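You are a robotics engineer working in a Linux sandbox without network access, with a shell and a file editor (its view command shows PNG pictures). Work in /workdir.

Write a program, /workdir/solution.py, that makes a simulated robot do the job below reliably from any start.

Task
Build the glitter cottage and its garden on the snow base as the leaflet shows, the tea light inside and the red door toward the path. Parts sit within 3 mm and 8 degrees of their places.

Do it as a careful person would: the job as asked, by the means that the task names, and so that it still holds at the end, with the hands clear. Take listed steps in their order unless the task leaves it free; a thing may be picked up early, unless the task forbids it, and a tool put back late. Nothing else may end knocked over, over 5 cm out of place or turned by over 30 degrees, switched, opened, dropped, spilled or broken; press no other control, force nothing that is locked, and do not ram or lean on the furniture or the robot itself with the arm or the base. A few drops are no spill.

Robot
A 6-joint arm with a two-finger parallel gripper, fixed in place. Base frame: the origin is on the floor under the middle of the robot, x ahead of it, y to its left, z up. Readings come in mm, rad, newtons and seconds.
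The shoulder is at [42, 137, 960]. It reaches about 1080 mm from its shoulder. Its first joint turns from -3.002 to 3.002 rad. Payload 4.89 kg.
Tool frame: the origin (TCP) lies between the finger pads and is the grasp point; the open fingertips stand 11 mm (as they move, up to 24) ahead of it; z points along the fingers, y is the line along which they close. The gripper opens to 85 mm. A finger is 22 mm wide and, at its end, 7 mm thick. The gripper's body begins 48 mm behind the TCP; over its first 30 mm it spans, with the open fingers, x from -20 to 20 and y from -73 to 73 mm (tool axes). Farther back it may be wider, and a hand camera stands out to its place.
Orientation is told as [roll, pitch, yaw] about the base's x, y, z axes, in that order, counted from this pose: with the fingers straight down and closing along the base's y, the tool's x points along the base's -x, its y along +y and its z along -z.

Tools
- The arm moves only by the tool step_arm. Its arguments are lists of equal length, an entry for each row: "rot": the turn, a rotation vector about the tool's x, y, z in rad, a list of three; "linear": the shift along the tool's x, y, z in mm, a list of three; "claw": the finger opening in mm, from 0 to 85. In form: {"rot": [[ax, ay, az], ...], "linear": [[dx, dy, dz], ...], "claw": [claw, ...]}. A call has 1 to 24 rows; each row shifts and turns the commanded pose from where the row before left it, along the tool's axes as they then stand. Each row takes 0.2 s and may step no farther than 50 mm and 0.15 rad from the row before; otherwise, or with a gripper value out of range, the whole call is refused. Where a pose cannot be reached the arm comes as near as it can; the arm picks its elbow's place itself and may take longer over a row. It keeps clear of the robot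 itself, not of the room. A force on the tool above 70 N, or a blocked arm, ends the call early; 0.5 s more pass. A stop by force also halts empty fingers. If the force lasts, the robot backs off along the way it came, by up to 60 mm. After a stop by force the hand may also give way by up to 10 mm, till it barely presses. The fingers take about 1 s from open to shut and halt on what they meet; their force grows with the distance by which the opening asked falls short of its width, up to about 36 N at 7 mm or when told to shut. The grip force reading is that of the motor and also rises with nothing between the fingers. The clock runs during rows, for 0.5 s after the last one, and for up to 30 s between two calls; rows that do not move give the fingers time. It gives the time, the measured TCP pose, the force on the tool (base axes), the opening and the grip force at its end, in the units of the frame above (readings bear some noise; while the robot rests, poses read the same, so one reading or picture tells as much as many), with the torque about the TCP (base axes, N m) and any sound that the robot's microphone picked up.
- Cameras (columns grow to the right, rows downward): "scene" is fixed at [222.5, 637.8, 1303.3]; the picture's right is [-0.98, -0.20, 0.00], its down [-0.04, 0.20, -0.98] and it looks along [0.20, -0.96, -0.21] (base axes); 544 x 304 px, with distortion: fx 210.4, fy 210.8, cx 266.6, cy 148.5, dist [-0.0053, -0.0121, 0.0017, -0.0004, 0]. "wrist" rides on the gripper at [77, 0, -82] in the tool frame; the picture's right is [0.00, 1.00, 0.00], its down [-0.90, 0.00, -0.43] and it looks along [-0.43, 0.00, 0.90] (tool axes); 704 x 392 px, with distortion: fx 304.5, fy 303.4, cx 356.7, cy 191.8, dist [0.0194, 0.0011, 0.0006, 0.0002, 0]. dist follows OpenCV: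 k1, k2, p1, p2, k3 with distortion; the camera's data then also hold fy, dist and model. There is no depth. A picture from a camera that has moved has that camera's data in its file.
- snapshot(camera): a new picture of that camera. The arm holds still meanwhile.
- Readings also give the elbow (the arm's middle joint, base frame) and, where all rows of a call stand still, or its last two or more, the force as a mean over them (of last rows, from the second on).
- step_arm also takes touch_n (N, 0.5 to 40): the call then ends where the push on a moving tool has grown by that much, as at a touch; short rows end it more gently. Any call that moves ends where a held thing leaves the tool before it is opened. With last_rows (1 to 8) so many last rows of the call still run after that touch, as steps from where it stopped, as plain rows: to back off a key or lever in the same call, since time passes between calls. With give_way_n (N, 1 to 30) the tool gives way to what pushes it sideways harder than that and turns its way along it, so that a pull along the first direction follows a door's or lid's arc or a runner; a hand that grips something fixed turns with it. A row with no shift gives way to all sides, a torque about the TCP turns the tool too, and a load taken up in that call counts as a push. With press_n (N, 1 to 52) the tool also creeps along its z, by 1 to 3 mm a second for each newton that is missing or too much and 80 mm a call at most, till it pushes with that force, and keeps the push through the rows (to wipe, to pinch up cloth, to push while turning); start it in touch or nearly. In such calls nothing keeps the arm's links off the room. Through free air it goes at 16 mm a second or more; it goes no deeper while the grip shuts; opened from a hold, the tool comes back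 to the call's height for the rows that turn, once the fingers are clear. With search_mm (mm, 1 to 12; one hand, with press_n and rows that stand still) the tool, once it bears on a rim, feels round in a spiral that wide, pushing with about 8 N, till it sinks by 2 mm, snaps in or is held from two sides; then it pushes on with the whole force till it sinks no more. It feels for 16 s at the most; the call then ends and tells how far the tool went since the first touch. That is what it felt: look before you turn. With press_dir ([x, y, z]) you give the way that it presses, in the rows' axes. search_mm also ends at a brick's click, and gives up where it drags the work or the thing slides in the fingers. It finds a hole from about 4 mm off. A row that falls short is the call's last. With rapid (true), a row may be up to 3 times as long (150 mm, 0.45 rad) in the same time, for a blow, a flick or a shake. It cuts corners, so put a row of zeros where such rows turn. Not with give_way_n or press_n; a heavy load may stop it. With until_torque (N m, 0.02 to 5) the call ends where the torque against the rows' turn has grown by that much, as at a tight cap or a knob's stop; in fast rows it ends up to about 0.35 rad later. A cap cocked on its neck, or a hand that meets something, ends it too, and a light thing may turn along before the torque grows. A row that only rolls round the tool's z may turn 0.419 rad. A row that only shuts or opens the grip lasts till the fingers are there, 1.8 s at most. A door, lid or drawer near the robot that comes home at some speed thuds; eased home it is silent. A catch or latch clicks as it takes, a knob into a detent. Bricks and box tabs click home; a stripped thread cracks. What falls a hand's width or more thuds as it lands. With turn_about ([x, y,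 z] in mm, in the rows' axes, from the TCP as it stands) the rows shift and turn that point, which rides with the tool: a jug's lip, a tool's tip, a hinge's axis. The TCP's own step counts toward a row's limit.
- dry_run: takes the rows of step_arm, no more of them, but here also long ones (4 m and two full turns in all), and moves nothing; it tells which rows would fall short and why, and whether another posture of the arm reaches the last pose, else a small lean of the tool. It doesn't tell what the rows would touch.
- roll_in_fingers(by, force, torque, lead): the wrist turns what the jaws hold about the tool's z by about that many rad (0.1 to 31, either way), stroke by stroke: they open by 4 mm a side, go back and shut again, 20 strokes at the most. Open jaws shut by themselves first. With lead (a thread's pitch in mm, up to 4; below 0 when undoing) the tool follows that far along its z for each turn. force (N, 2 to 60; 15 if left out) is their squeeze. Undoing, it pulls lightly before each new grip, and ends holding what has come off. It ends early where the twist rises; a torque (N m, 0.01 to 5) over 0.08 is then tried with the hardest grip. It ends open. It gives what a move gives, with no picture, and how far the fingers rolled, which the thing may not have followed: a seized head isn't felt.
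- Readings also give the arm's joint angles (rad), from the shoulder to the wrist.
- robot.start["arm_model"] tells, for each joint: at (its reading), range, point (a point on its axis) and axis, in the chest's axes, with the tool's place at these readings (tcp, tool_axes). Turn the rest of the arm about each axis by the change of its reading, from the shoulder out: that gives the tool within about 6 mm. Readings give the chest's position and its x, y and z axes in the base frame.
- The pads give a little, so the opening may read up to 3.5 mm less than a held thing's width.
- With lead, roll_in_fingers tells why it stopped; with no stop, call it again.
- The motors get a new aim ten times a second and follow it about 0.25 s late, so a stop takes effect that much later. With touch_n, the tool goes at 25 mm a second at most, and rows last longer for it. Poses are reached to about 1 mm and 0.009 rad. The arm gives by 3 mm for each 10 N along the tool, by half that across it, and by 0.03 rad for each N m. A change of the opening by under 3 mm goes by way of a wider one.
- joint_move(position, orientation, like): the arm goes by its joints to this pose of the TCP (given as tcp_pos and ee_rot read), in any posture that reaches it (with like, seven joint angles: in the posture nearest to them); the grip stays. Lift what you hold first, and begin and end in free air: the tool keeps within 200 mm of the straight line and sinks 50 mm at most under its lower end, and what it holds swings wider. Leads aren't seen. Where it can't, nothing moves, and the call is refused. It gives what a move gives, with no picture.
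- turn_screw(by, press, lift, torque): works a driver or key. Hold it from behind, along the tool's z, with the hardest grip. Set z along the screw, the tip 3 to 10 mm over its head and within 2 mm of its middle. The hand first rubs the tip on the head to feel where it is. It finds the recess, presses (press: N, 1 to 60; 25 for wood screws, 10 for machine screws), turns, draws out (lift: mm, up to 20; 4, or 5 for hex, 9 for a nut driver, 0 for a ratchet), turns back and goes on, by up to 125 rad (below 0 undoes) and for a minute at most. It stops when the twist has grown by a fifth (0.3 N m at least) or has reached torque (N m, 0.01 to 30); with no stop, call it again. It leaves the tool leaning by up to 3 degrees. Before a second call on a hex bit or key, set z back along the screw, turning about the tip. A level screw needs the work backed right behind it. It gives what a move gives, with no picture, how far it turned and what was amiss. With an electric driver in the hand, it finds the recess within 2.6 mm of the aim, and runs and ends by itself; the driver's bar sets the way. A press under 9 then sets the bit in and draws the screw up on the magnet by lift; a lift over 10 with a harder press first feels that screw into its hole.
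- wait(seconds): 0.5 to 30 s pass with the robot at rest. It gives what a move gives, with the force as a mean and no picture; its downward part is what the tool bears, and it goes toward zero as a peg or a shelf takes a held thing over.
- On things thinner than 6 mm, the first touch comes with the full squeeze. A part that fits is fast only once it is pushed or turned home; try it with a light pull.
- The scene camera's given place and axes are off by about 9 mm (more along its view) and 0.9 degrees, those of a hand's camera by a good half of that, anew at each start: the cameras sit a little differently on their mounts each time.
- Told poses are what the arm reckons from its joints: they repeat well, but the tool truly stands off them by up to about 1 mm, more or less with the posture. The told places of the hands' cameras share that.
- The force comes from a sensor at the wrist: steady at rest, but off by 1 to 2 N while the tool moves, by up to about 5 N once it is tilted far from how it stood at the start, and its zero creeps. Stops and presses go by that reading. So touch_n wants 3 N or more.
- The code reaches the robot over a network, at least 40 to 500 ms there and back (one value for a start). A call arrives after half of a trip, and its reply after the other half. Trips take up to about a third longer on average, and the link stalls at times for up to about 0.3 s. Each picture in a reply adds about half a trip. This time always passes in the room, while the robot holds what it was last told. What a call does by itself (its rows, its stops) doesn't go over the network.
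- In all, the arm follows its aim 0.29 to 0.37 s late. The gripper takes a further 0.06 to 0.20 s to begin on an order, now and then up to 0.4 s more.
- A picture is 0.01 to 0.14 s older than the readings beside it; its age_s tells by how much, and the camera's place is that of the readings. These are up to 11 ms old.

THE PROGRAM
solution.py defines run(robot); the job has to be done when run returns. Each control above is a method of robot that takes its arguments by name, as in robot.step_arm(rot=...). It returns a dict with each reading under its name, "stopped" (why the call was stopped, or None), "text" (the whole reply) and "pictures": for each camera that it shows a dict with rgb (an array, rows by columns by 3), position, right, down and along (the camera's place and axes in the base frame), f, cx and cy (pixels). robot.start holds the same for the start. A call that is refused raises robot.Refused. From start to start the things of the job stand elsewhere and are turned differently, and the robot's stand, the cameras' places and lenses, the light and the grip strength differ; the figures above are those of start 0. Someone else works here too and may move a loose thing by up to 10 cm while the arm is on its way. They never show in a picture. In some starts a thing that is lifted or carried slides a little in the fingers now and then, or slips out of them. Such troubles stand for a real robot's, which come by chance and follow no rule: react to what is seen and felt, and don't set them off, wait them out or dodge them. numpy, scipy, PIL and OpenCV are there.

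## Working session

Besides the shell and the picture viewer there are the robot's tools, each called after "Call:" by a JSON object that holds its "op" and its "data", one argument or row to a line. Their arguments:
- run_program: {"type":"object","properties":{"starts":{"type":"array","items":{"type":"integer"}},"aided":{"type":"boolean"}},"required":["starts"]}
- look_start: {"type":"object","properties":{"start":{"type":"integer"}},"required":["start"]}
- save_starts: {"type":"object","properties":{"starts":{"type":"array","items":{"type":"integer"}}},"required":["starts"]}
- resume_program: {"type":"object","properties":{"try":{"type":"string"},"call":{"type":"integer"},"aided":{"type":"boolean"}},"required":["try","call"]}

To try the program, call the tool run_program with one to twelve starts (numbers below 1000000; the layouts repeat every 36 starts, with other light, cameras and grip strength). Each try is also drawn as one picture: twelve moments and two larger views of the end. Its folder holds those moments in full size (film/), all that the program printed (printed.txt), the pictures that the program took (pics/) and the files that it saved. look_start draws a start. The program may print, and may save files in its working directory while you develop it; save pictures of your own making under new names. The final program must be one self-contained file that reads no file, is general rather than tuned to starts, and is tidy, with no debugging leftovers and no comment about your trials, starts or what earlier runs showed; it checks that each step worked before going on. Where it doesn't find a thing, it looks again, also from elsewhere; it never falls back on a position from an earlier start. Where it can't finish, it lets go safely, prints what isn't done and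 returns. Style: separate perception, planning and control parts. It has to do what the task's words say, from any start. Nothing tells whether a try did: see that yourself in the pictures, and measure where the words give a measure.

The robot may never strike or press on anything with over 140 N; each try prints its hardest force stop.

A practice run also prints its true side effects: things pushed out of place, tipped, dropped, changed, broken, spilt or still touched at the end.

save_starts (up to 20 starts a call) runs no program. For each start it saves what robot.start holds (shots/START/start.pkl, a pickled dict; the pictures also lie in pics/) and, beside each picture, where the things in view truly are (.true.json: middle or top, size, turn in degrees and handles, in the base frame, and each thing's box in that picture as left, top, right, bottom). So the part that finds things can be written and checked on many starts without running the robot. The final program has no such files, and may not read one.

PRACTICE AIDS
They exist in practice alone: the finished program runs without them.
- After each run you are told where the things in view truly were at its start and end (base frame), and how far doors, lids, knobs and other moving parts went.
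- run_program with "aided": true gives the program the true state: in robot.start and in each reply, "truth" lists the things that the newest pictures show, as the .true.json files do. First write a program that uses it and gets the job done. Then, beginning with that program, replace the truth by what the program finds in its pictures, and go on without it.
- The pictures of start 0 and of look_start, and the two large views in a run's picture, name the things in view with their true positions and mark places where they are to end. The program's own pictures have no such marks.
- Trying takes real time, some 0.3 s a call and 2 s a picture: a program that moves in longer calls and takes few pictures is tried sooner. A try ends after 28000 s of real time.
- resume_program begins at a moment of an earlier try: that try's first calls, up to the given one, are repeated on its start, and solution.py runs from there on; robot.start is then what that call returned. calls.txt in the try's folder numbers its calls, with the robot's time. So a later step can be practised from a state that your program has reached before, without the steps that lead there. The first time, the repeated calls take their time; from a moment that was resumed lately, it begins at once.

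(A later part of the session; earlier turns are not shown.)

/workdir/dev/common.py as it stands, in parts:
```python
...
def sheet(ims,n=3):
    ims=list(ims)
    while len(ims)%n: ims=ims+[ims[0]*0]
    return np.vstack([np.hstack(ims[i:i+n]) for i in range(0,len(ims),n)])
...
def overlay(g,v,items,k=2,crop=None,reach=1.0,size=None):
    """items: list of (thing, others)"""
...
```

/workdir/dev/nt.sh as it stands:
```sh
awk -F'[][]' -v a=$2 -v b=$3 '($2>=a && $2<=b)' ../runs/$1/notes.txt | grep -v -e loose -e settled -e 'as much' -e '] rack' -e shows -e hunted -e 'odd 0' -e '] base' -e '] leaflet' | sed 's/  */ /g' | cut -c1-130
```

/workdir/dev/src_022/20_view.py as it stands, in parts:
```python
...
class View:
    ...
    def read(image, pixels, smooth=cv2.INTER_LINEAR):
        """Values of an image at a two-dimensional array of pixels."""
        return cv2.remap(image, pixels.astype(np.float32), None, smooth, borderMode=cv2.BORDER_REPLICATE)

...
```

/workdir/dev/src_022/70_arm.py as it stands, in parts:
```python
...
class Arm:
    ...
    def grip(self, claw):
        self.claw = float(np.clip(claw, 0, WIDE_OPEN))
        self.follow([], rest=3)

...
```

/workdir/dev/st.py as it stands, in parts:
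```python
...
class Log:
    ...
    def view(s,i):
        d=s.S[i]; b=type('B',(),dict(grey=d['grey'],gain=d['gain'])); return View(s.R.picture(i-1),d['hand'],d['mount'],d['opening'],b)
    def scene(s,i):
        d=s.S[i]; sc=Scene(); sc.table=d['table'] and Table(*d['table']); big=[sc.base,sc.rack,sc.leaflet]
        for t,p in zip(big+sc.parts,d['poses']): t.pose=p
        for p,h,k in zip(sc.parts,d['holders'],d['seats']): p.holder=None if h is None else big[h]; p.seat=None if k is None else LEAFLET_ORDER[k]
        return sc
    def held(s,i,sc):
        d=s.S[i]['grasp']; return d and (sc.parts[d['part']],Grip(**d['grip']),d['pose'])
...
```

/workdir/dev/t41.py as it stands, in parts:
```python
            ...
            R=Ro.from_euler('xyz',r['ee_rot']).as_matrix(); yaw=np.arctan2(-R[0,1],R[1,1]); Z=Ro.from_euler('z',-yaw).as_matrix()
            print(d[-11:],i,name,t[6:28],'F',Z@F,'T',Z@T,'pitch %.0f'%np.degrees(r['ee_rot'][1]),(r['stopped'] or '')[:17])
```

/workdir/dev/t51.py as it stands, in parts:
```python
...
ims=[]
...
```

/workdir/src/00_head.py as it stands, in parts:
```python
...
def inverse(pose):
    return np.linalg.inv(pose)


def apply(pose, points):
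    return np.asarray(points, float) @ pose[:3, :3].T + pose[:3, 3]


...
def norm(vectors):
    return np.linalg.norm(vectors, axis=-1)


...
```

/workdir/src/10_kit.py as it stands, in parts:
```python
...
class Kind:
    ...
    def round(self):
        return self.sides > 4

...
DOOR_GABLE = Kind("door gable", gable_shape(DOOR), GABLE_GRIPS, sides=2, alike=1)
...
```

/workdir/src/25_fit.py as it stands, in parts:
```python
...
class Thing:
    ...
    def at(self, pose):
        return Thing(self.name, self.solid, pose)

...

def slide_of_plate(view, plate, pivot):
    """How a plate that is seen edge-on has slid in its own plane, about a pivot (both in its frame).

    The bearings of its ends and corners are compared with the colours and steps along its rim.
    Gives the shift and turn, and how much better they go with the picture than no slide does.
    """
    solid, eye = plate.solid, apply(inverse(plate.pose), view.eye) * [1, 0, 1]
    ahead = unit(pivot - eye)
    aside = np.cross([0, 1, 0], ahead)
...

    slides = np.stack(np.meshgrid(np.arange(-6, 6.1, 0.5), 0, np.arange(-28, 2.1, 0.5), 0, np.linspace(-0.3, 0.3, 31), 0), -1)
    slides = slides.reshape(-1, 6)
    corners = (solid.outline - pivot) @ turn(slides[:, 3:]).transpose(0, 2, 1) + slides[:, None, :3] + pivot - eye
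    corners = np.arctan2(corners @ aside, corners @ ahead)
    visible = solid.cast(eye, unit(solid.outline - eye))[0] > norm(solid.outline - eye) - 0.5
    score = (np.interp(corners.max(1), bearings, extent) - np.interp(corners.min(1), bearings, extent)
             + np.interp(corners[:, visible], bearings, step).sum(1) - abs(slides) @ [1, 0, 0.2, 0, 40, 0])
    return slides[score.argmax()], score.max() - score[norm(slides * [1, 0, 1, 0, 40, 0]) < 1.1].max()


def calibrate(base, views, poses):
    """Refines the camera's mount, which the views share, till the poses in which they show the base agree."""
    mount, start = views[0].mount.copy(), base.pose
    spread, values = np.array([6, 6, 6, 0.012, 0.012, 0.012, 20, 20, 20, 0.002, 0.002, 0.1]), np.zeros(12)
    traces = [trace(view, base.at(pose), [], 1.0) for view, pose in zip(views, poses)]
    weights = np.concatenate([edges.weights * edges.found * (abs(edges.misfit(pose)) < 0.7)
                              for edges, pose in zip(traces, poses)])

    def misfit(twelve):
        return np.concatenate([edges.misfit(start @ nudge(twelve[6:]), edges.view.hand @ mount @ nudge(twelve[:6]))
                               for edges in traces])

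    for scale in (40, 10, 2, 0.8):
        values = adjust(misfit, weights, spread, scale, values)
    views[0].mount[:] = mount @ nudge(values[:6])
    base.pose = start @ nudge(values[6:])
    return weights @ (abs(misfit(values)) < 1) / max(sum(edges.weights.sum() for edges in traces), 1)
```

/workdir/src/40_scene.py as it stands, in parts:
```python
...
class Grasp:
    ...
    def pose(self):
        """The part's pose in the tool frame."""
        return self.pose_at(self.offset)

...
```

```bash
cd /workdir/dev; cat st.py; cat t72.py; cat t77.py; sed -n 300,426p ../src/10_kit.py
```

```text
"""rebuilds the scene, view and grasp at a logged picture"""
from common import *
from replay import Replay
load("0","1","2","3","4","5","6")
ECHO=False
def note(*a):
    if ECHO: print(*["%.2f"%x if isinstance(x,(float,np.floating)) else x for x in a])
def off(a,b):
    s=as_six(inverse(a)@b); return "(%.2f %.2f %.2f | %.0f %.0f %.0f)"%(*s[:3],*(1000*s[3:]))
class Log:
    def __init__(s,run): s.R=Replay(run); s.S=pickle.load(open(s.R.dir+'/states.pkl','rb')); s.run=run
    def truth(s,i):
        T=s.R.log[i-1][2].get('truth') or []; return T['things'] if isinstance(T,dict) else T
    def view(s,i):
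        d=s.S[i]; b=type('B',(),dict(grey=d['grey'],gain=d['gain'])); return View(s.R.picture(i-1),d['hand'],d['mount'],d['opening'],b)
    def scene(s,i):
        d=s.S[i]; sc=Scene(); sc.table=d['table'] and Table(*d['table']); big=[sc.base,sc.rack,sc.leaflet]
        for t,p in zip(big+sc.parts,d['poses']): t.pose=p
        for p,h,k in zip(sc.parts,d['holders'],d['seats']): p.holder=None if h is None else big[h]; p.seat=None if k is None else LEAFLET_ORDER[k]
        return sc
    def held(s,i,sc):
        d=s.S[i]['grasp']; return d and (sc.parts[d['part']],Grip(**d['grip']),d['pose'])
def bgr(v): return np.clip((v.light*v.gain*.17)**(1/2.2)*255,0,255).astype('u1')[:,:,::-1].copy()
def show(ims,n=2): cv2.imwrite('/workdir/view/a.png',sheet(ims,n))
from st import *
L=Log(sys.argv[1]); ims=[]
for i in map(int,sys.argv[2:]):
    v=L.view(i); sc=L.scene(i); h=L.held(i,sc)
    im=overlay(globals(),v,[(h[0].at(v.hand@h[2]),sc.things(h[0]))] if h else [],k=2)[200:784,480:950].copy(); cv2.putText(im,str(i),(5,20),0,.7,(0,0,255),2); ims.append(im)
cv2.imwrite('/workdir/view/a.png',cv2.resize(sheet(ims,4),None,fx=.8,fy=.8,interpolation=cv2.INTER_AREA))
from st import *
L=Log(sys.argv[1]); ims=[]
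for i in map(int,sys.argv[2:]):
    v=L.view(i); im=cv2.resize(bgr(v),None,fx=1.1,fy=1.1,interpolation=cv2.INTER_CUBIC); cv2.putText(im,str(i),(5,20),0,.7,(0,0,255),2); ims.append(im)
show(ims,2)
def pinch(middle, width, rotation, bite, slide=0.0, **traits):
    """A grip whose pads reach past its middle by bite, and lie off it by slide along their breadth."""
    middle = np.array(middle, float)
    position = middle - rotation[:, 2] * (fingertip_lead(width) - bite) + rotation[:, 0] * slide
    return Grip(frame(position, rotation), middle, width, **traits)


def pitched_grips(width, holds, precise_up_to, farthest, step=10, cost=0.0, play=BY_ROUND):
    """Grips that close along y, for each hold (x, z, bite, slide) and pitch; the first hold is the best."""
    return [pinch((x, 0, z), width, hand_rotation(0, pitch), bite, slide * np.sign(pitch),
                  cost=cost + 1.5 * abs(pitch) + 2 * np.clip(-pitch, 0, 0.35) + 0.5 * (index > 0), play=play,
                  precise=index == 0 and precise_up_to is not None and abs(pitch) < np.radians(precise_up_to + 1))
            for index, (x, z, bite, slide) in enumerate(holds)
            for pitch in np.radians(np.arange(-farthest, farthest + 1, step))]


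def face_grips(middle, corner):
    """Grips on a plate's faces: at the middle of its top, at its upper corners, and from below at its lower ones."""
    x, z = corner
    below = pitched_grips(3, [(x, 9, 7, 0), (-x, 9, 7, 0)], None, 180, step=15, play=BY_FACES)
    return (pitched_grips(3, [middle, (x, z, 8, 0), (-x, z, 8, 0)], 40, 90, play=BY_FACES)
            + [grip for grip in below if grip.pose[0, 2] * grip.middle[0] < 1 and grip.pose[2, 2] > -0.6])


def edge_grips(first, second, inward, leans=(0, 20, 35, 45, 55), cost=1.0, depth=2.4, flush=False):
    """Grips on a plate that lies flat, between two points (x, z) of its rim; the fingers lean to point inward.

    The pads reach below its upper face by depth. They are centred on the points, or if flush, end at them.
    """
    first, second, inward = (np.array([x, 0, z], float) for x, z in (first, second, inward))
    middle, across, grips = (first + second) / 2, unit(second - first), []
    for face, lean, closing in itertools.product((-1, 1), np.radians(leans), (across, -across)):
        down = np.array([0, face, 0])
        along = down * np.cos(lean) + inward * np.sin(lean)
        rotation = np.array([np.cross(closing, along), closing, along]).T
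        inner = min((depth - flush * FACES[1]) / max(np.tan(lean), 1e-6), PAD_WIDTH * np.cos(lean))
        lowest = middle + (depth - FACES[1]) * down - inward * (inner if flush else (inner - depth * np.tan(lean)) / 2)
        slide = PAD_WIDTH / 2 * np.sign(rotation[:, 0] @ inward)
        grip = pinch(lowest, norm(second - first), rotation, 0, slide, cost=cost + lean, edgewise=True, play=BY_CORNERS)
        grips.append(replace(grip, middle=middle - 6 * flush * inward))
    return grips


@dataclass(frozen=True, eq=False)
class Kind:
    name: str
    solid: Solid
    grips: list
    sides: int = 36     # in how many turns about the part's z each grip can be taken
    alike: int = 36     # in how many turns the part looks the same
    bristly: bool = False   # its outline is too rough to measure slides by

    @property
    def flat(self):
        return self.sides == 2

    @property
    def round(self):
        return self.sides > 4

    def admits(self, grip):
        """Whether the open hand clears the part, and the pads close on nothing but their hold."""
        hand, probes = hand_shape(grip.ajar), apply(inverse(grip.pose), self.solid.probes)
        return (min(hand.distance(probes).min(), self.solid.distance(apply(grip.pose, hand.corners)).min()) > 1.5
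                and (grip.edgewise or fingers_shape(grip.width).distance(probes).min() > -0.8))

    @cached_property
    def rows(self):
        """For each grip, the cheapest first, its turns about z; those that the part does not admit cost inf."""
        rows = [[grip.spun(yaw) for yaw in turns(self.sides)] for grip in sorted(self.grips, key=lambda grip: grip.cost)]
        return [[grip if self.admits(grip) else replace(grip, cost=np.inf) for grip in row] for row in rows]


DOOR = block((-11, 11), (-3.5, -1.4), (10, 50), "red", False)
# A gable is too wide for the hand but between its foot and the tip of a horn, and there the pads must not slant at the tip.
HORN = (33, 0), (33, 71.3), (-1, 0)
GABLE_GRIPS = (face_grips((0, 84, 14, 0), (30, 60)) + edge_grips(*HORN, depth=10, flush=True)
               + edge_grips(*HORN, (0, 20), 2, 6, True) + edge_grips(*HORN, (0,), 3, flush=True))
TREE_GRIPS = pitched_grips(25, [(0, 20, 6.5, 0), (0, 20, 4, 5)], 30, 130)

TEA_LIGHT = Kind("tea light", light_shape(), pitched_grips(36, [(0, 13.8, 2.6, 0), (0, 10.5, 3.5, -5)], 15, 130, step=5))
DOOR_GABLE = Kind("door gable", gable_shape(DOOR), GABLE_GRIPS, sides=2, alike=1)
WINDOW_GABLE = Kind("window gable", gable_shape(window(10, 42)), GABLE_GRIPS, sides=2, alike=2)
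SIDE_WALL = Kind("side wall", wall_shape(), sides=2, alike=2, grips=(
    face_grips((0, 48, 10, 0), (28, 46))
    + edge_grips((-40, 44), (40, 44), (0, -1)) + edge_grips((20, 0), (20, 58), (-1, 0), cost=1.5)
    + edge_grips((-40, 16), (40, 16), (0, 1), (0, 20, 35), 2.5) + edge_grips((-14, 0), (-14, 58), (-1, 0), (20, 35), 2.5)
    + edge_grips((-40, 20), (40, 20), (0, -1), (20, 35), 2.5) + edge_grips((-40, 44), (40, 44), (0, 1), (20, 35), 2.5)))
FENCE = Kind("fence", fence_shape(), sides=2, alike=2, grips=(
    face_grips((0, 26, 10, 0), (24, 24))
    + edge_grips((-35, 26), (35, 26), (0, -1)) + edge_grips((18.3, 0), (18.3, 36), (-1, 0), cost=2)
    + edge_grips((-35, 12), (35, 12), (0, 1), (0, 20, 35), 2.5) + edge_grips((-18.3, 0), (-18.3, 36), (-1, 0), (20, 35), 2.5)
    + edge_grips((-35, 12), (35, 12), (0, -1), (20, 35), 2.5) + edge_grips((-35, 26), (35, 26), (0, 1), (20, 35), 2.5)))
ROOF = Kind("roof", roof_shape(), sides=4, alike=2, grips=(
    pitched_grips(18, [(0, 58, 9, 0), (0, 60, 6, 0)], 60, 110, play=BY_FACES)
    + [grip.spun(np.pi / 4) for grip in pitched_grips(25.5, [(0, 59, 7, 0)], 50, 60, cost=2, play=BY_CORNERS)]))
GREEN_TREE = Kind("green tree", tree_shape("fir"), TREE_GRIPS, bristly=True)
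CREAM_TREE = Kind("cream tree", tree_shape("straw"), TREE_GRIPS, bristly=True)
LANTERN = Kind("lantern", lantern_shape(), (
    pitched_grips(13, [(0, 55, 8, 0), (0, 54, 3.5, 7)], 30, 130) + pitched_grips(15, [(0, 7, 3, 4)], None, 150, cost=1)))
SNOWMAN = Kind("snowman", snowman_shape(), pitched_grips(27, [(0, 19.7, 6.5, 0), (0, 19.7, 4, 5)], 30, 130), alike=1)

RACK_GRIPS = [pinch((0, GROOVES[0], 12), 17.8, hand_rotation(yaw), 4.5) for yaw in turns(2)]
# One finger goes into an empty socket, the other over the edge.
BASE_GRIPS = [pinch(middle, width, hand_rotation(yaw + flip), 5, slack=7) for flip in turns(2)
              for middle, width, yaw in (((98.4, -20, 0), 23.3, np.pi / 2), ((0, 61.4, 0), 37.2, 0))]


@dataclass(frozen=True, eq=False)
class Seat:
    """Where a part ends, in the base's frame, and how far it travels down in its guides to get there."""
    kind: Kind
    pose: np.ndarray
    depth: float


def socket(kind, place):
    depth = SLOT_DEPTH if kind.flat else HOLE_DEPTH
    return Seat(kind, upright(*place[:2], -depth), depth)


LEAFLET_ORDER = (
    socket(TEA_LIGHT, HOLES[0]), socket(WINDOW_GABLE, SLOTS[0]), socket(DOOR_GABLE, SLOTS[1]),
    Seat(SIDE_WALL, upright(-35, 28, 0, np.pi / 2), 39), Seat(SIDE_WALL, upright(35, 28, 0, np.pi / 2), 39),
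    Seat(ROOF, upright(0, 28, 49), 14),
    socket(GREEN_TREE, HOLES[1]), socket(GREEN_TREE, HOLES[2]), socket(CREAM_TREE, HOLES[3]),
    socket(LANTERN, HOLES[5]), socket(SNOWMAN, HOLES[4]), socket(FENCE, SLOTS[2]), socket(FENCE, SLOTS[3]))
```

```bash
cd /workdir/dev; export OMP_NUM_THREADS=1; cat > t84.py <<'E'
from st import *
L=Log(sys.argv[1]); ims=[]
for i in map(int,sys.argv[2:]):
    v=L.view(i); sc=L.scene(i); h=L.held(i,sc)
    things=[(p,sc.things()) for p in sc.parts if p.pose is not None and p.kind is DOOR_GABLE and not (h and h[0] is p)]
    if h: things=[(h[0].at(v.hand@h[2]),sc.things(h[0]))]
    im=overlay(globals(),v,things,k=2)[100:784,380:1050].copy(); cv2.putText(im,str(i),(5,20),0,.7,(0,0,255),2); ims.append(im)
cv2.imwrite('/workdir/view/a.png',cv2.resize(sheet(ims,3),None,fx=.8,fy=.8,interpolation=cv2.INTER_AREA))
E
timeout 200 python3 t84.py 030_start128 81 109 111 115 119 134; grep -n "SLOT_DEPTH\|HOLE_DEPTH" ../src/*.py | head -3
```

```text
../src/10_kit.py:145:HOLE_DEPTH = 7.0
../src/10_kit.py:146:SLOT_DEPTH = 10.0
../src/10_kit.py:417:    depth = SLOT_DEPTH if kind.flat else HOLE_DEPTH
```

View /workdir/view/a.png

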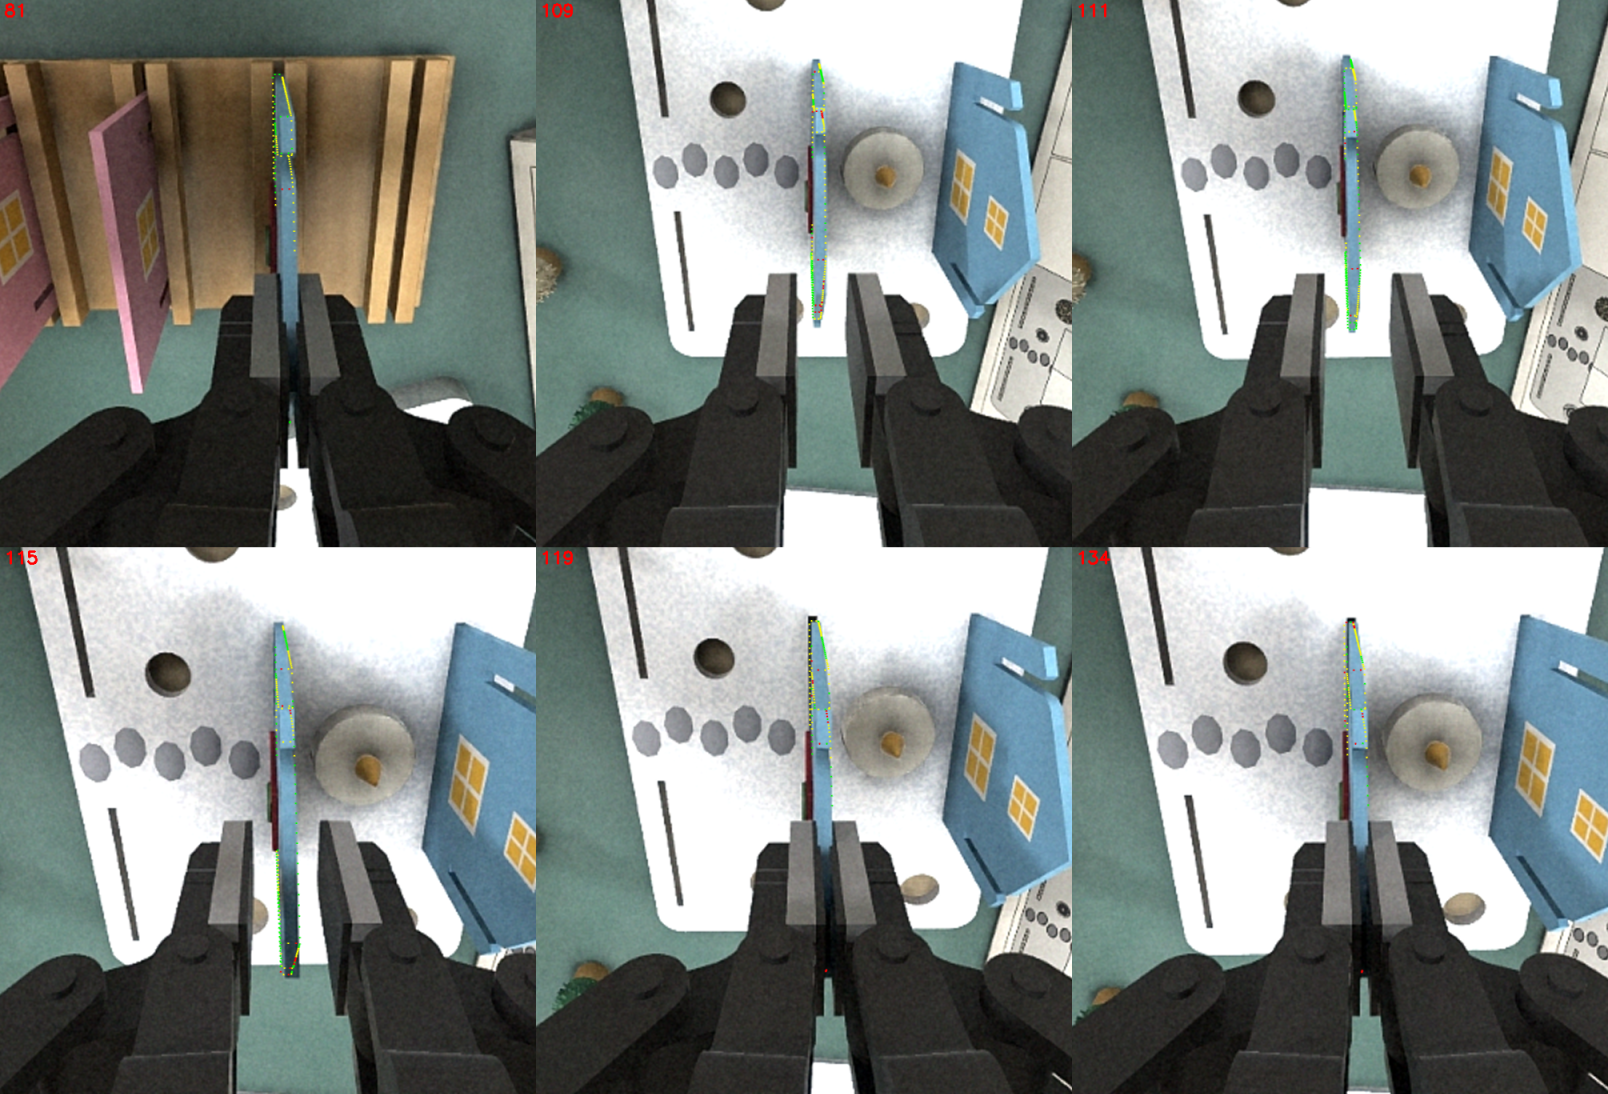

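```bash
cd /workdir/dev; cat > t85.py <<'E'
import re,glob,collections
out=collections.defaultdict(list)
for f in sorted(glob.glob('../runs/02[5-8]_start*/notes.txt')+glob.glob('../runs/030_start*/notes.txt')):
    run=f.split('/')[2]; part=None; seat=False; jams=0
    for l in open(f):
        m=re.match(r'\[(\d+)\]\s+(.*)',l)
        if not m: continue
        n,t=int(m[1]),m[2]
        if t.startswith('plan ') and not t.startswith('plan slide'):
            part=re.match(r'plan ([a-z ]+?) [\d-]',t); part=part and part[1]; seat=t.strip().endswith('seat'); jams=0
        if t.startswith('down') and seat:
            h=float(t.split()[1])
            if abs(h)>1.6: print(run,n,part,'down',h) if run!='030_start128' else None
            out[part].append(h)
        if t.startswith('JAM'): out['JAM '+str(part)].append(run[-3:]+'@%d'%n)
        if t.startswith('TROUBLE'): print('   ',run,n,t.strip()[:90])
        if t.startswith('rail'): out['rail'].append(float(t.split()[1]))
import numpy as np
for k,v in out.items():
    if k.startswith('JAM'): print(k,len(v),collections.Counter(x[:3] for x in v))
    else: print(k,len(v),np.round(np.percentile(v,[5,25,50,75,95]),2))
E
python3 t85.py | cut -c1-200; cat t82.py
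```

```text
    025_start102 43 TROUBLE the tea light slipped out of the fingers
    025_start102 234 TROUBLE the green tree slipped out of the fingers
    025_start102 252 TROUBLE the green tree is not where it was
    026_start103 39 TROUBLE the tea light slipped out of the fingers
026_start103 98 window gable down 3.76
    026_start103 344 TROUBLE the snowman slipped out of the fingers
026_start108 139 door gable down 8.3
026_start111 233 roof down 13.15
    026_start125 30 TROUBLE the tea light is not where it was
027_start112 476 fence down 1.96
    027_start112 496 TROUBLE the snow base is not where it was
    027_start112 506 TROUBLE the fence slipped out of the fingers
    027_start112 533 TROUBLE the fence slipped out of the fingers
    027_start112 563 TROUBLE the fingers did not close on the fence
    027_start112 589 TROUBLE the fingers did not close on the fence
    027_start112 617 TROUBLE the fence slipped out of the fingers
    027_start112 654 TROUBLE the fence slipped out of the fingers
    027_start112 717 TROUBLE the snow base is not where it was
    027_start112 732 TROUBLE the snow base is not where it was
    027_start112 746 TROUBLE the snow base is not where it was
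    027_start112 760 TROUBLE the snow base is not where it was
    027_start112 778 TROUBLE the snow base is not where it was
    027_start112 807 TROUBLE the snow base is not where it was
    027_start112 821 TROUBLE the snow base is not where it was
    027_start116 316 TROUBLE the cream tree has slid too far in the fingers
    027_start116 319 TROUBLE something on the table has moved
    027_start116 336 TROUBLE the cream tree is not where it was
027_start116 390 cream tree down -2.59
    027_start116 393 TROUBLE the cream tree is not where it was
    027_start116 550 TROUBLE the cream tree does not go into its place
    027_start116 553 TROUBLE something on the table has moved
    027_start116 570 TROUBLE the cream tree is not where it was
    027_start118 112 TROUBLE the side wall slipped out of the fingers
    027_start118 159 TROUBLE the side wall slipped out of the fingers
    027_start118 444 TROUBLE the snowman slipped out of the fingers
    028_start120 268 TROUBLE the roof does not go into its place
    028_start120 278 TROUBLE the roof is not where it was
    028_start120 360 TROUBLE the roof does not go into its place
028_start120 386 roof down 13.61
    028_start120 422 TROUBLE the roof does not go into its place
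    028_start120 492 TROUBLE the roof does not go into its place
    028_start120 556 TROUBLE the roof does not go into its place
    028_start120 815 TROUBLE the fence slipped out of the fingers
    028_start121 30 TROUBLE the tea light is not where it was
    028_start121 457 TROUBLE the lantern does not go into its place
    028_start127 188 TROUBLE the roof is not where it was
    028_start127 349 TROUBLE the arm fell short
    028_start127 350 TROUBLE the arm fell short
    028_start127 351 TROUBLE the arm fell short
028_start127 397 lantern down -2.39
    028_start127 400 TROUBLE the lantern is not where it was
    028_start127 433 TROUBLE stopped in row 3: the force on the tool changed by as much as was asked; the comma
    028_start127 444 TROUBLE the lantern is not where it was
    028_start127 455 TROUBLE the lantern is not where it was
    028_start127 478 TROUBLE the arm finds no way to bring the lantern to its place
    028_start127 518 TROUBLE the arm finds no way to bring the lantern to its place
    028_start127 529 TROUBLE the lantern is not where it was
    028_start127 561 TROUBLE the arm finds no way to bring the lantern to its place
    030_start120 41 TROUBLE the tea light slipped out of the fingers
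    030_start120 121 TROUBLE the window gable did not come up as it should
    030_start120 142 TROUBLE something on the table has moved
    030_start128 264 TROUBLE the snow base is not where it was
    030_start128 413 TROUBLE the door gable does not go into its place
    030_start128 782 TROUBLE the snowman does not go into its place
    030_start129 224 TROUBLE the green tree does not sit in the hand as it should
    030_start129 225 TROUBLE the green tree slipped out of the fingers
    030_start129 226 TROUBLE stopped in row 3: the held thing left the tool; the commanded pose is now the meas
    030_start132 40 TROUBLE the tea light is not where it was
    030_start132 173 TROUBLE the door gable did not come up as it should
    030_start132 527 TROUBLE the fence slipped out of the fingers
tea light 37 [-0.31 -0.12 -0.03  0.06  0.32]
window gable 37 [-0.7  -0.25 -0.04  0.17  0.71]
door gable 50 [-0.79 -0.52 -0.19  2.5   8.54]
side wall 74 [-0.31 -0.1   0.04  0.21  0.37]
roof 39 [-0.27 -0.13  0.    0.16  1.82]
green tree 74 [-0.63 -0.22  0.04  0.45  0.74]
cream tree 38 [-0.38 -0.11  0.13  0.25  0.71]
lantern 37 [-0.78 -0.23  0.01  0.09  0.38]
snowman 36 [-0.37 -0.28 -0.17 -0.06  0.18]
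fence 71 [-0.54 -0.3  -0.05  0.15  0.5 ]
JAM door gable 22 Counter({'128': 18, '108': 3, '132': 1})
JAM roof 43 Counter({'120': 35, '128': 5, '111': 3})
rail 6 [0.01 0.22 0.73 0.98 7.38]
JAM green tree 2 Counter({'116': 2})
JAM cream tree 8 Counter({'116': 8})
JAM fence 1 Counter({'116': 1})
JAM lantern 8 Counter({'121': 8})
JAM snowman 8 Counter({'128': 8})
JAM window gable 2 Counter({'132': 2})
import pickle,numpy as np
np.set_printoptions(precision=1,suppress=True)
R=pickle.load(open('r0.pkl','rb'))+pickle.load(open('r1.pkl','rb')); print(len(R))
for run,k,name,s,a,fs,was in R:
    f=max(fs,key=lambda f:f[1]*(f[0]-.4)); gain=f[1]*(f[0]-.4)-a*(s-.4)
    if was or f[2]>1.5 and (gain>4 and f[0]>s+.06): print(run,k,name[:7],'kept %.2f %3.0f slid %.2f %3.0f mv %.1f gain %.0f'%(s,a,*f[:3],gain),f[3][[0,2,4]]*[1,1,1e3],'WAS'*was)
```

```bash
cd /workdir/dev; sh nt.sh 028_start121 322 400 | head -60; echo; sh nt.sh 030_start128 668 700 | head -40
```

```text
[323] refit lantern (-0.07 -0.57 0.11 | -0 1 -0) 0.93 51.85
[328] refit lantern (-0.11 -0.00 0.02 | -0 1 -0) 0.94 119.99
[329] gripped 13.70 28.90 [ 0.37 -0.1 0.35] (-0.11 -0.09 0.08 | 1 -1 1)
[330] held [ 0.16 -0.08 -0.01 -4.79 1.78 0.35] 0.90
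[332] kept 0.89 slid 0.92 0.73
[332] held [ 0.14 -0.21 0.05 -5.53 0.82 0.52] 0.91
[334] refit snow base (-0.01 0.11 0.06 | -1 -1 -0) 0.96 251.47
[334] kept 0.94 slid 0.95 1.30
[334] held [ 0.15 -0.06 0.03 -2.2 -1.24 0.33] 0.95
[336] refit snow base (0.05 -0.11 0.00 | 0 -1 0) 0.95 165.99
[336] kept 0.66 slid 1.00 3.25
[336] SLID [ 1.38 0.16 -1.29 -7.4 25.67 0.44]
[336] held [ 1.54 0.17 -1.39 -9.81 27.23 0.44] 1.00
[340] refit snow base (-0.09 -0.07 0.14 | -1 -0 -0) 0.97 158.99
[340] kept 1.00 slid 0.92 2.41
[340] held [ 1.49 0.18 -1.37 -9. 23.85 0.46] 1.00
[354] entry [0. 0.] 7.43 [-1.58 0.26 6.47] 0
[354] JAM
[356] refit snow base (0.14 0.03 -0.19 | -0 -1 0) 0.95 152.00
[356] kept 0.90 slid 1.00 1.24
[356] held [ 1.53 0.23 -1.39 -7.53 24.59 0.47] 0.90
[365] refit snow base (-0.21 -0.21 0.19 | -0 0 -0) 0.97 155.00
[365] kept 0.80 slid 0.90 1.45
[365] held [ 1.54 0.19 -1.38 -9.83 23.93 0.46] 0.90
[370] entry [0. 0.] 7.43 [-1.45 -0.68 6.95] 0
[370] JAM
[372] refit snow base (0.05 0.01 -0.24 | -0 -0 -0) 0.97 151.00
[372] kept 1.00 slid 1.00 1.08
[372] held [ 1.51 0.18 -1.37 -10.53 24.82 0.45] 1.00
[376] refit snow base (-0.05 -0.01 -0.12 | -0 0 -0) 0.98 155.00
[376] kept 0.90 slid 1.00 2.01
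[376] held [ 1.43 0.09 -1.35 -15.1 26.03 0.43] 1.00
[378] entry [0.6 0. ] 7.99 [-1.12 0.62 5.57] 0
[378] JAM
[380] refit snow base (-0.06 0.10 0.36 | 0 0 0) 0.98 154.00
[380] kept 0.90 slid 0.90 1.63
[380] held [ 1.54 0.18 -1.38 -11.22 24.19 0.45] 0.90
[399] refit snow base (-0.05 -0.11 -0.09 | 0 0 -0) 0.96 153.00
[399] kept 1.00 slid 1.00 1.52
[399] held [ 1.48 0.17 -1.37 -12.2 25.11 0.45] 1.00

[668] refit snowman (-0.09 -0.98 -0.24 | -1 -0 0) 0.92 111.13
[673] refit snowman (0.20 0.07 0.24 | -1 1 0) 0.59 226.80
[674] gripped 26.40 38.00 [2.43 2.45 1.7 ] (-0.24 0.15 0.78 | 1 2 -3)
[675] held [-0.39 0.26 -0.35 -1.76 -3.67 0.78] 0.57 82.45
[677] kept 0.58 82.92 slid 0.71 10.44 5.78
[677] SLID [-2.06 0.31 3.13 -3.91 78.27 1.53]
[677] held [-1.86 0.31 2.38 -4.41 78.65 1.52] 0.70 80.21
[681] refit snow base (0.22 0.14 0.16 | -5 -2 2) 0.93 205.42
[681] kept 0.67 81.23 slid 0.69 0.24 0.41
[681] held [-1.64 0.3 2.27 -2.43 76.21 1.41] 0.69 80.30
[683] refit snow base (-0.13 0.59 -0.15 | -1 -1 -1) 0.90 176.95
[683] kept 0.62 79.63 slid 0.64 1.39 0.25
[683] held [-1.77 0.35 2.35 0.65 77.38 0.84] 0.63 79.66
[686] refit snow base (-0.03 -0.00 -0.06 | 0 -0 1) 0.91 179.31
[686] kept 0.59 79.62 slid 0.61 1.30 0.14
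[686] held [-1.77 0.37 2.37 1.35 77.11 1.11] 0.60 79.65
[688] entry [0. 0.] 5.85 [-0.55 1.61 4.4 ] 0
[688] JAM
[690] refit snow base (0.17 -0.03 -0.36 | 0 -1 -1) 0.91 181.42
[690] kept 0.62 79.63 slid 0.62 0.37 0.14
[690] held [-1.77 0.31 2.38 -2.07 75.78 1.91] 0.61 79.63
[694] refit snow base (0.08 -0.02 -0.04 | -0 -1 0) 0.92 179.19
[694] kept 0.65 80.25 slid 0.61 -2.92 0.15
[694] held [-1.77 0.37 2.39 -0.19 72.72 0.64] 0.67 79.92
[696] entry [0. 0.] 6.31 [-0.27 1.59 4.48] 0
[696] JAM
[698] refit snow base (0.09 -0.13 0.48 | 0 -0 -0) 0.91 182.20
[698] kept 0.61 80.24 slid 0.62 0.65 0.25
[698] held [-1.78 0.39 2.41 0.8 76.37 0.52] 0.63 80.26
```

```bash
cd /workdir/dev; sh nt.sh 030_start132 108 240 | grep -v "rim .0. 0. 0" | head -110
```

```text
[108] held [-0.48 0.02 0.12 -0.51 -4.7 -3.96] 0.89 116.38
[110] rim [-0.5 -0.5 0. ] 0.00
[110] held [-0.41 0.06 0.07 -1.26 -4.23 -4.82] 0.92 137.23
[110] refit rack (-0.39 0.03 -0.31 | -0 -1 2) 0.90 169.68
[113] refit snow base (-0.10 0.31 0.20 | 2 -2 -1) 1.00 361.03
[113] held [-0.32 -0.05 0.08 -1.64 -5.4 -2.67] 0.79 137.27
[115] refit snow base (-0.03 -0.04 -0.10 | -0 1 0) 0.98 370.71
[115] held [-0.32 -0.1 0.05 -1.18 -5.38 -1.83] 0.84 137.27
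[123] refit snow base (-0.66 -0.05 -0.18 | 2 1 -2) 1.00 341.88
[123] held [-0.28 -0.06 0.11 0.03 -6. -2.67] 0.94 137.27
[126] entry [0. 0.] 8.61 [ 0.48 -1.17 2.68] 0
[126] JAM
[128] refit snow base (0.73 -0.06 0.15 | -1 -0 1) 1.00 353.07
[128] held [-0.3 -0.1 0.1 -0.6 -5.62 -1.98] 0.95 137.28
[131] refit snow base (-0.05 0.06 0.04 | 0 -0 0) 0.97 365.16
[131] held [-0.31 -0.1 0.05 -0.92 -5.71 -2.05] 0.86 137.27
[149] entry [0.3 0. ] 8.58 [ 1.16 -1.35 2.78] 1.00
[149] JAM
[151] refit snow base (0.32 0.32 -0.07 | -1 1 -2) 1.00 353.43
[151] held [-0.33 -0.09 0.03 -0.25 -5.21 -2.23] 0.94 137.26
[154] refit snow base (0.07 -0.04 -0.04 | 0 -1 0) 0.98 359.99
[154] rim [-0.5 -0.5 0. ] 0.00
[154] held [-0.34 -0.06 0.01 -0.58 -5.08 -2.68] 0.87 137.28
[156] entry [0.9 0. ] 8.02 [-0.11 0.08 0.17] 1.00
[157] down 0.46 [-1.02 0.15 5.01]
[160] refit snow base (-0.14 0.16 0.01 | 1 -2 -2) 0.99 330.58
[160] refit window gable (0.07 -0.14 0.08 | -38 3 -2) 0.97 98.36
[160] seated (0.07 -0.14 0.08 | -38 3 -2)
[160] == door gable 369.30
[160] plan door gable 1.57 30.00 3 seat
[163] refit rack (-0.94 -0.36 -0.05 | -2 -1 -0) 0.88 321.81
[163] refit door gable (-0.10 0.46 0.08 | 14 1 -1) 0.76 131.47
[166] refit door gable (0.18 -0.06 0.13 | -0 -1 -2) 0.77 284.32
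[167] gripped 2.80 25.20 [-0.38 1.24 0.45] (0.13 0.04 0.22 | 3 -4 -2)
[168] held [-0.49 -0.01 0.1 -6.06 -7.57 -1.67] 0.80 106.15
[170] rim [ 0. -22. 0.] 15.65
[170] SLID [ 10.46 0.09 19.46 -6.06 -11.56 -1.67]
[170] held [ 9.85 0.11 19.31 -6.62 -11.47 -3.77] 0.76 124.39
[173] TROUBLE the door gable did not come up as it should 
[181] plan door gable 1.80 40.00 3 seat
[184] refit rack (-0.25 0.83 0.51 | 0 3 1) 0.89 279.01
[184] refit door gable (0.37 -0.03 0.14 | 0 0 -0) 0.74 130.54
[188] refit door gable (-0.36 -0.54 -0.05 | -2 3 -0) 0.70 359.32
[189] gripped 2.80 25.40 [0.45 1.14 0.1 ] (-0.45 0.18 -0.51 | -2 6 2)
[190] held [ -0.35 -0. 0.75 -0.99 -20.78 -2.21] 0.84 145.17
[192] rim [0.5 0. 0. ] 0.00
[192] held [ -0.07 0.03 0.73 -1.36 -13.83 -4.1 ] 0.87 146.13
[192] refit rack (0.00 -0.12 0.09 | -1 2 2) 0.85 290.73
[195] refit snow base (-0.10 0.23 0.73 | 2 -0 1) 1.00 273.12
[195] rim [ 0. -0.5 0. ] 0.00
[195] held [ 0.03 0.04 0.88 -0.73 -12.85 -3.86] 0.90 147.15
[197] refit snow base (0.21 -0.06 -0.13 | 0 -1 -1) 0.97 304.72
[197] rim [-0.5 -0.5 0. ] 0.00
[197] held [ 0.04 0.02 0.81 -0.11 -13.49 -3.49] 0.88 147.20
[206] refit snow base (-0.11 0.09 -0.28 | 0 -0 -0) 0.94 293.89
[206] held [ 0.06 0.01 0.79 -0.49 -14.07 -3.33] 0.79 147.19
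[214] entry [0. 0.] 8.93 [ 0.17 -1.18 2.76] 0
[214] JAM
[216] refit snow base (-0.02 -0.23 0.16 | -1 -1 1) 0.96 300.43
[216] held [ 0.04 -0. 0.83 0.5 -13.4 -3.05] 0.87 147.17
[235] refit snow base (-0.76 -1.21 0.15 | -1 0 7) 0.95 301.61
[235] rim [ 0. -5. 0.02] 11.60
[235] SLID [ 2.69 0.02 4.11 -1.03 -27.48 -3.85]
[235] held [ 3. 0.04 4.59 -3.03 -27.33 2.18] 0.80 119.90
```

```bash
cd /workdir/dev; export OMP_NUM_THREADS=1; cat > t86.py <<'E'
from st import *
import re,glob,inspect
src=open('../src/25_fit.py').read()
a=src.index('def slide_of_plate'); b=src.index('def calibrate')
code=src[a:b].replace('def slide_of_plate','def sop').replace('return slides[score.argmax()], score.max() - score[norm(slides * [1, 0, 1, 0, 40, 0]) < 1.1].max()','return slides,score')
exec(code)
for f in sorted(glob.glob('../runs/02[5-8]_start*/notes.txt')+glob.glob('../runs/030_start*/notes.txt')):
    run=f.split('/')[2]; ns=[]
    for l in open(f):
        m=re.match(r'\[(\d+)\]\s+rim .* ([\d.]+)$',l.strip())
        if m and float(m[2])>1.8: ns.append(int(m[1]))
    if not ns: continue
    L=Log(run)
    for n in ns:
        if n not in L.S: continue
        v=L.view(n); sc=L.scene(n); part,grip,pose=L.held(n,sc)
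        mid=apply(inverse(pose),apply(inverse(grip.pose),grip.middle))*[1,0,1]
        s,sc_=sop(v,part.at(v.hand@pose),mid)
        z0=sc_[norm(s*[1,0,1,0,40,0])<1.1].max()
        r=(abs(s[:,0])<.1)&(abs(s[:,4])<.001); r2=(abs(s[:,0])<.6)&(abs(s[:,4])<.001)
        print(run,n,part.name,'pitch %.0f'%np.degrees(np.arccos(-grip.pose[2,2])),s[sc_.argmax()][::2],'%.1f'%(sc_.max()-z0),'| x=0',s[r][sc_[r].argmax()][2],'%.1f'%(sc_[r].max()-z0),'| .5',s[r2][sc_[r2].argmax()][[0,2]],'%.1f'%(sc_[r2].max()-z0))
E
timeout 560 python3 t86.py
```

```text
025_start100 133 side wall pitch 0 [ 0.  -4.5  0. ] 5.7 | x=0 -4.5 5.7 | .5 [ 0.  -4.5] 5.7
025_start102 129 door gable pitch 0 [ 0.  -4.5  0. ] 7.9 | x=0 -4.5 7.9 | .5 [ 0.  -4.5] 7.9
025_start105 67 window gable pitch 0 [0.   2.   0.02] 1.9 | x=0 0.0 0.0 | .5 [0. 0.] 0.0
025_start107 351 fence pitch 0 [-1.  2.  0.] 2.2 | x=0 0.0 -0.0 | .5 [-0.5  1.5] 1.6
026_start106 133 door gable pitch 0 [ 1.5  -4.    0.02] 1.9 | x=0 0.0 0.0 | .5 [ 0.5 -2. ] 0.5
027_start112 447 fence pitch 0 [-1. -3.  0.] 17.6 | x=0 -4.5 17.6 | .5 [ 0.  -4.5] 17.6
027_start112 757 fence pitch 0 [ 0.  -2.5  0. ] 6.9 | x=0 -2.5 6.9 | .5 [ 0.  -2.5] 6.9
027_start115 348 fence pitch 0 [ 0. -4.  0.] 5.1 | x=0 -4.0 5.1 | .5 [ 0. -4.] 5.1
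027_start118 86 door gable pitch 0 [ 0.  -4.5  0. ] 3.3 | x=0 -4.5 3.3 | .5 [ 0.  -4.5] 3.3
027_start118 88 door gable pitch 0 [ 0.  -4.5  0. ] 4.3 | x=0 -4.5 4.3 | .5 [ 0.  -4.5] 4.3
027_start118 96 door gable pitch 0 [ 2.   -5.5   0.02] 2.1 | x=0 -0.5 0.0 | .5 [ 0.5 -2.5] 0.9
027_start118 222 side wall pitch 30 [0.  1.5 0. ] 2.1 | x=0 1.5 2.1 | .5 [0.  1.5] 2.1
027_start118 269 side wall pitch 0 [-1.  -4.5  0. ] 7.8 | x=0 -5.5 7.0 | .5 [-0.5 -5. ] 7.8
028_start120 120 door gable pitch 10 [  2.  -10.5   0. ] 1.9 | x=0 -1.0 0.0 | .5 [ 0.5 -2.5] 0.6
028_start120 791 fence pitch 0 [-0.5 -2.   0. ] 5.1 | x=0 -3.0 5.0 | .5 [-0.5 -2. ] 5.1
028_start128 69 window gable pitch 0 [ 1. -5.  0.] 3.0 | x=0 -2.5 0.9 | .5 [ 0.5 -4.5] 2.1
030_start120 118 window gable pitch 40 [  0. -11.   0.] 16.3 | x=0 -11.0 16.3 | .5 [  0. -11.] 16.3
030_start120 185 door gable pitch 10 [  2.  -10.5   0. ] 2.2 | x=0 -2.0 0.7 | .5 [ 0.5 -4.5] 1.2
030_start120 269 side wall pitch 0 [ 0. -4.  0.] 6.3 | x=0 -4.0 6.3 | .5 [ 0. -4.] 6.3
030_start120 498 fence pitch 0 [ 0. -2.  0.] 7.1 | x=0 -2.0 7.1 | .5 [ 0. -2.] 7.1
030_start120 519 fence pitch 0 [ 0. -4.  0.] 13.6 | x=0 -4.0 13.6 | .5 [ 0. -4.] 13.6
030_start128 58 window gable pitch 0 [ 1.  -5.5  0. ] 2.0 | x=0 -2.0 0.3 | .5 [ 0.5 -3. ] 1.4
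030_start128 60 window gable pitch 0 [ 1. -5.  0.] 5.0 | x=0 -2.0 1.2 | .5 [ 0.5 -4.5] 3.4
030_start128 85 door gable pitch 0 [ 1. -6.  0.] 3.3 | x=0 -1.5 0.4 | .5 [ 0.5 -4. ] 2.0
030_start128 87 door gable pitch 0 [ 1. -6.  0.] 4.3 | x=0 -5.0 2.6 | .5 [ 0.5 -5.5] 3.2
030_start128 424 door gable pitch 0 [2.5  2.   0.02] 2.4 | x=0 -2.0 0.3 | .5 [ 0. -2.] 0.3
030_start128 446 door gable pitch 0 [ 1.5  -7.    0.02] 3.1 | x=0 -1.0 0.0 | .5 [ 0.5 -4. ] 0.8
030_start128 451 door gable pitch 0 [ 1.   -5.    0.02] 3.2 | x=0 -1.5 0.1 | .5 [ 0.5 -4. ] 1.4
030_start129 112 side wall pitch 0 [ 0. -4.  0.] 6.6 | x=0 -4.0 6.6 | .5 [ 0. -4.] 6.6
030_start132 170 door gable pitch 30 [  0. -22.   0.] 15.6 | x=0 -22.0 15.6 | .5 [  0. -22.] 15.6
030_start132 235 door gable pitch 40 [ 0.   -5.    0.02] 11.6 | x=0 -5.0 10.1 | .5 [-0.5 -5.5] 10.3
```

```bash
cd /workdir; for f in runs/02[1-8]_start*/notes.txt runs/030_start*/notes.txt; do awk -v f=$f '/ plan /{p=$3" "$4" "$5" "$6" "$7} / kept /{k=$0} / rim /{k=""} /SLID/{if(k!="")print substr(f,6,13), p, k, $0}' $f; done | grep -v -e 027_start116 -e 028_start127 | sed 's/  */ /g' | cut -c1-170
```

```text
021_start10/n cream tree 4.72 50.00 25 [452] kept 0.54 slid 0.73 7.32 [452] SLID [-2.62 -0.49 6.49 -5.8 19.98 -6.72]
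025_start102/ roof 1.06 0.00 18 seat [214] kept 0.22 slid 0.78 3.99 [214] SLID [-0.02 0.25 3.76 0.84 -3.62 1.71]
026_start103/ snowman 1.34 0.00 27 seat [394] kept 0.27 slid 0.88 2.43 [394] SLID [ 2.4 0.4 -0.12 -9.87 1.91 -2.41]
027_start115/ roof 1.14 10.00 18 seat [185] kept 0.37 slid 0.88 4.91 [185] SLID [ 0.85 0.16 4.71 -0.41 -0.37 3.09]
027_start118/ snowman 4.19 50.00 27 [ [475] kept 0.22 slid 0.66 2.64 [475] SLID [ 0.01 0.09 2.64 -22.32 -3.42 -17.86]
028_start120/ roof 5.17 29.79 18 [ [271] kept 0.42 slid 0.90 4.37 [271] SLID [ 0.64 0.05 2.02 -5.04 -34.15 -0.64]
028_start120/ roof 1.61 20.00 18 seat [400] kept 0.37 slid 0.78 2.75 [400] SLID [ 0.85 0.08 2.18 -6.81 -0.95 -0.77]
028_start120/ roof 1.60 20.00 18 seat [576] kept 0.08 slid 0.79 6.86 [576] SLID [ 2.46 0.05 6.13 -0.38 -3.14 -0.53]
028_start121/ lantern 1.89 0.00 13 seat [336] kept 0.66 slid 1.00 3.25 [336] SLID [ 1.38 0.16 -1.29 -7.4 25.67 0.44]
030_start128/ snowman 2.44 30.00 27 seat [677] kept 0.58 82.92 slid 0.71 10.44 5.78 [677] SLID [-2.06 0.31 3.13 -3.91 78.27 1.53]
030_start132/ lantern 3.14 0.00 13 seat [471] kept 0.51 41.64 slid 0.93 18.12 2.61 [471] SLID [ -0.33 0.32 -0.03 -45.67 -0.1 0.5 ]
```

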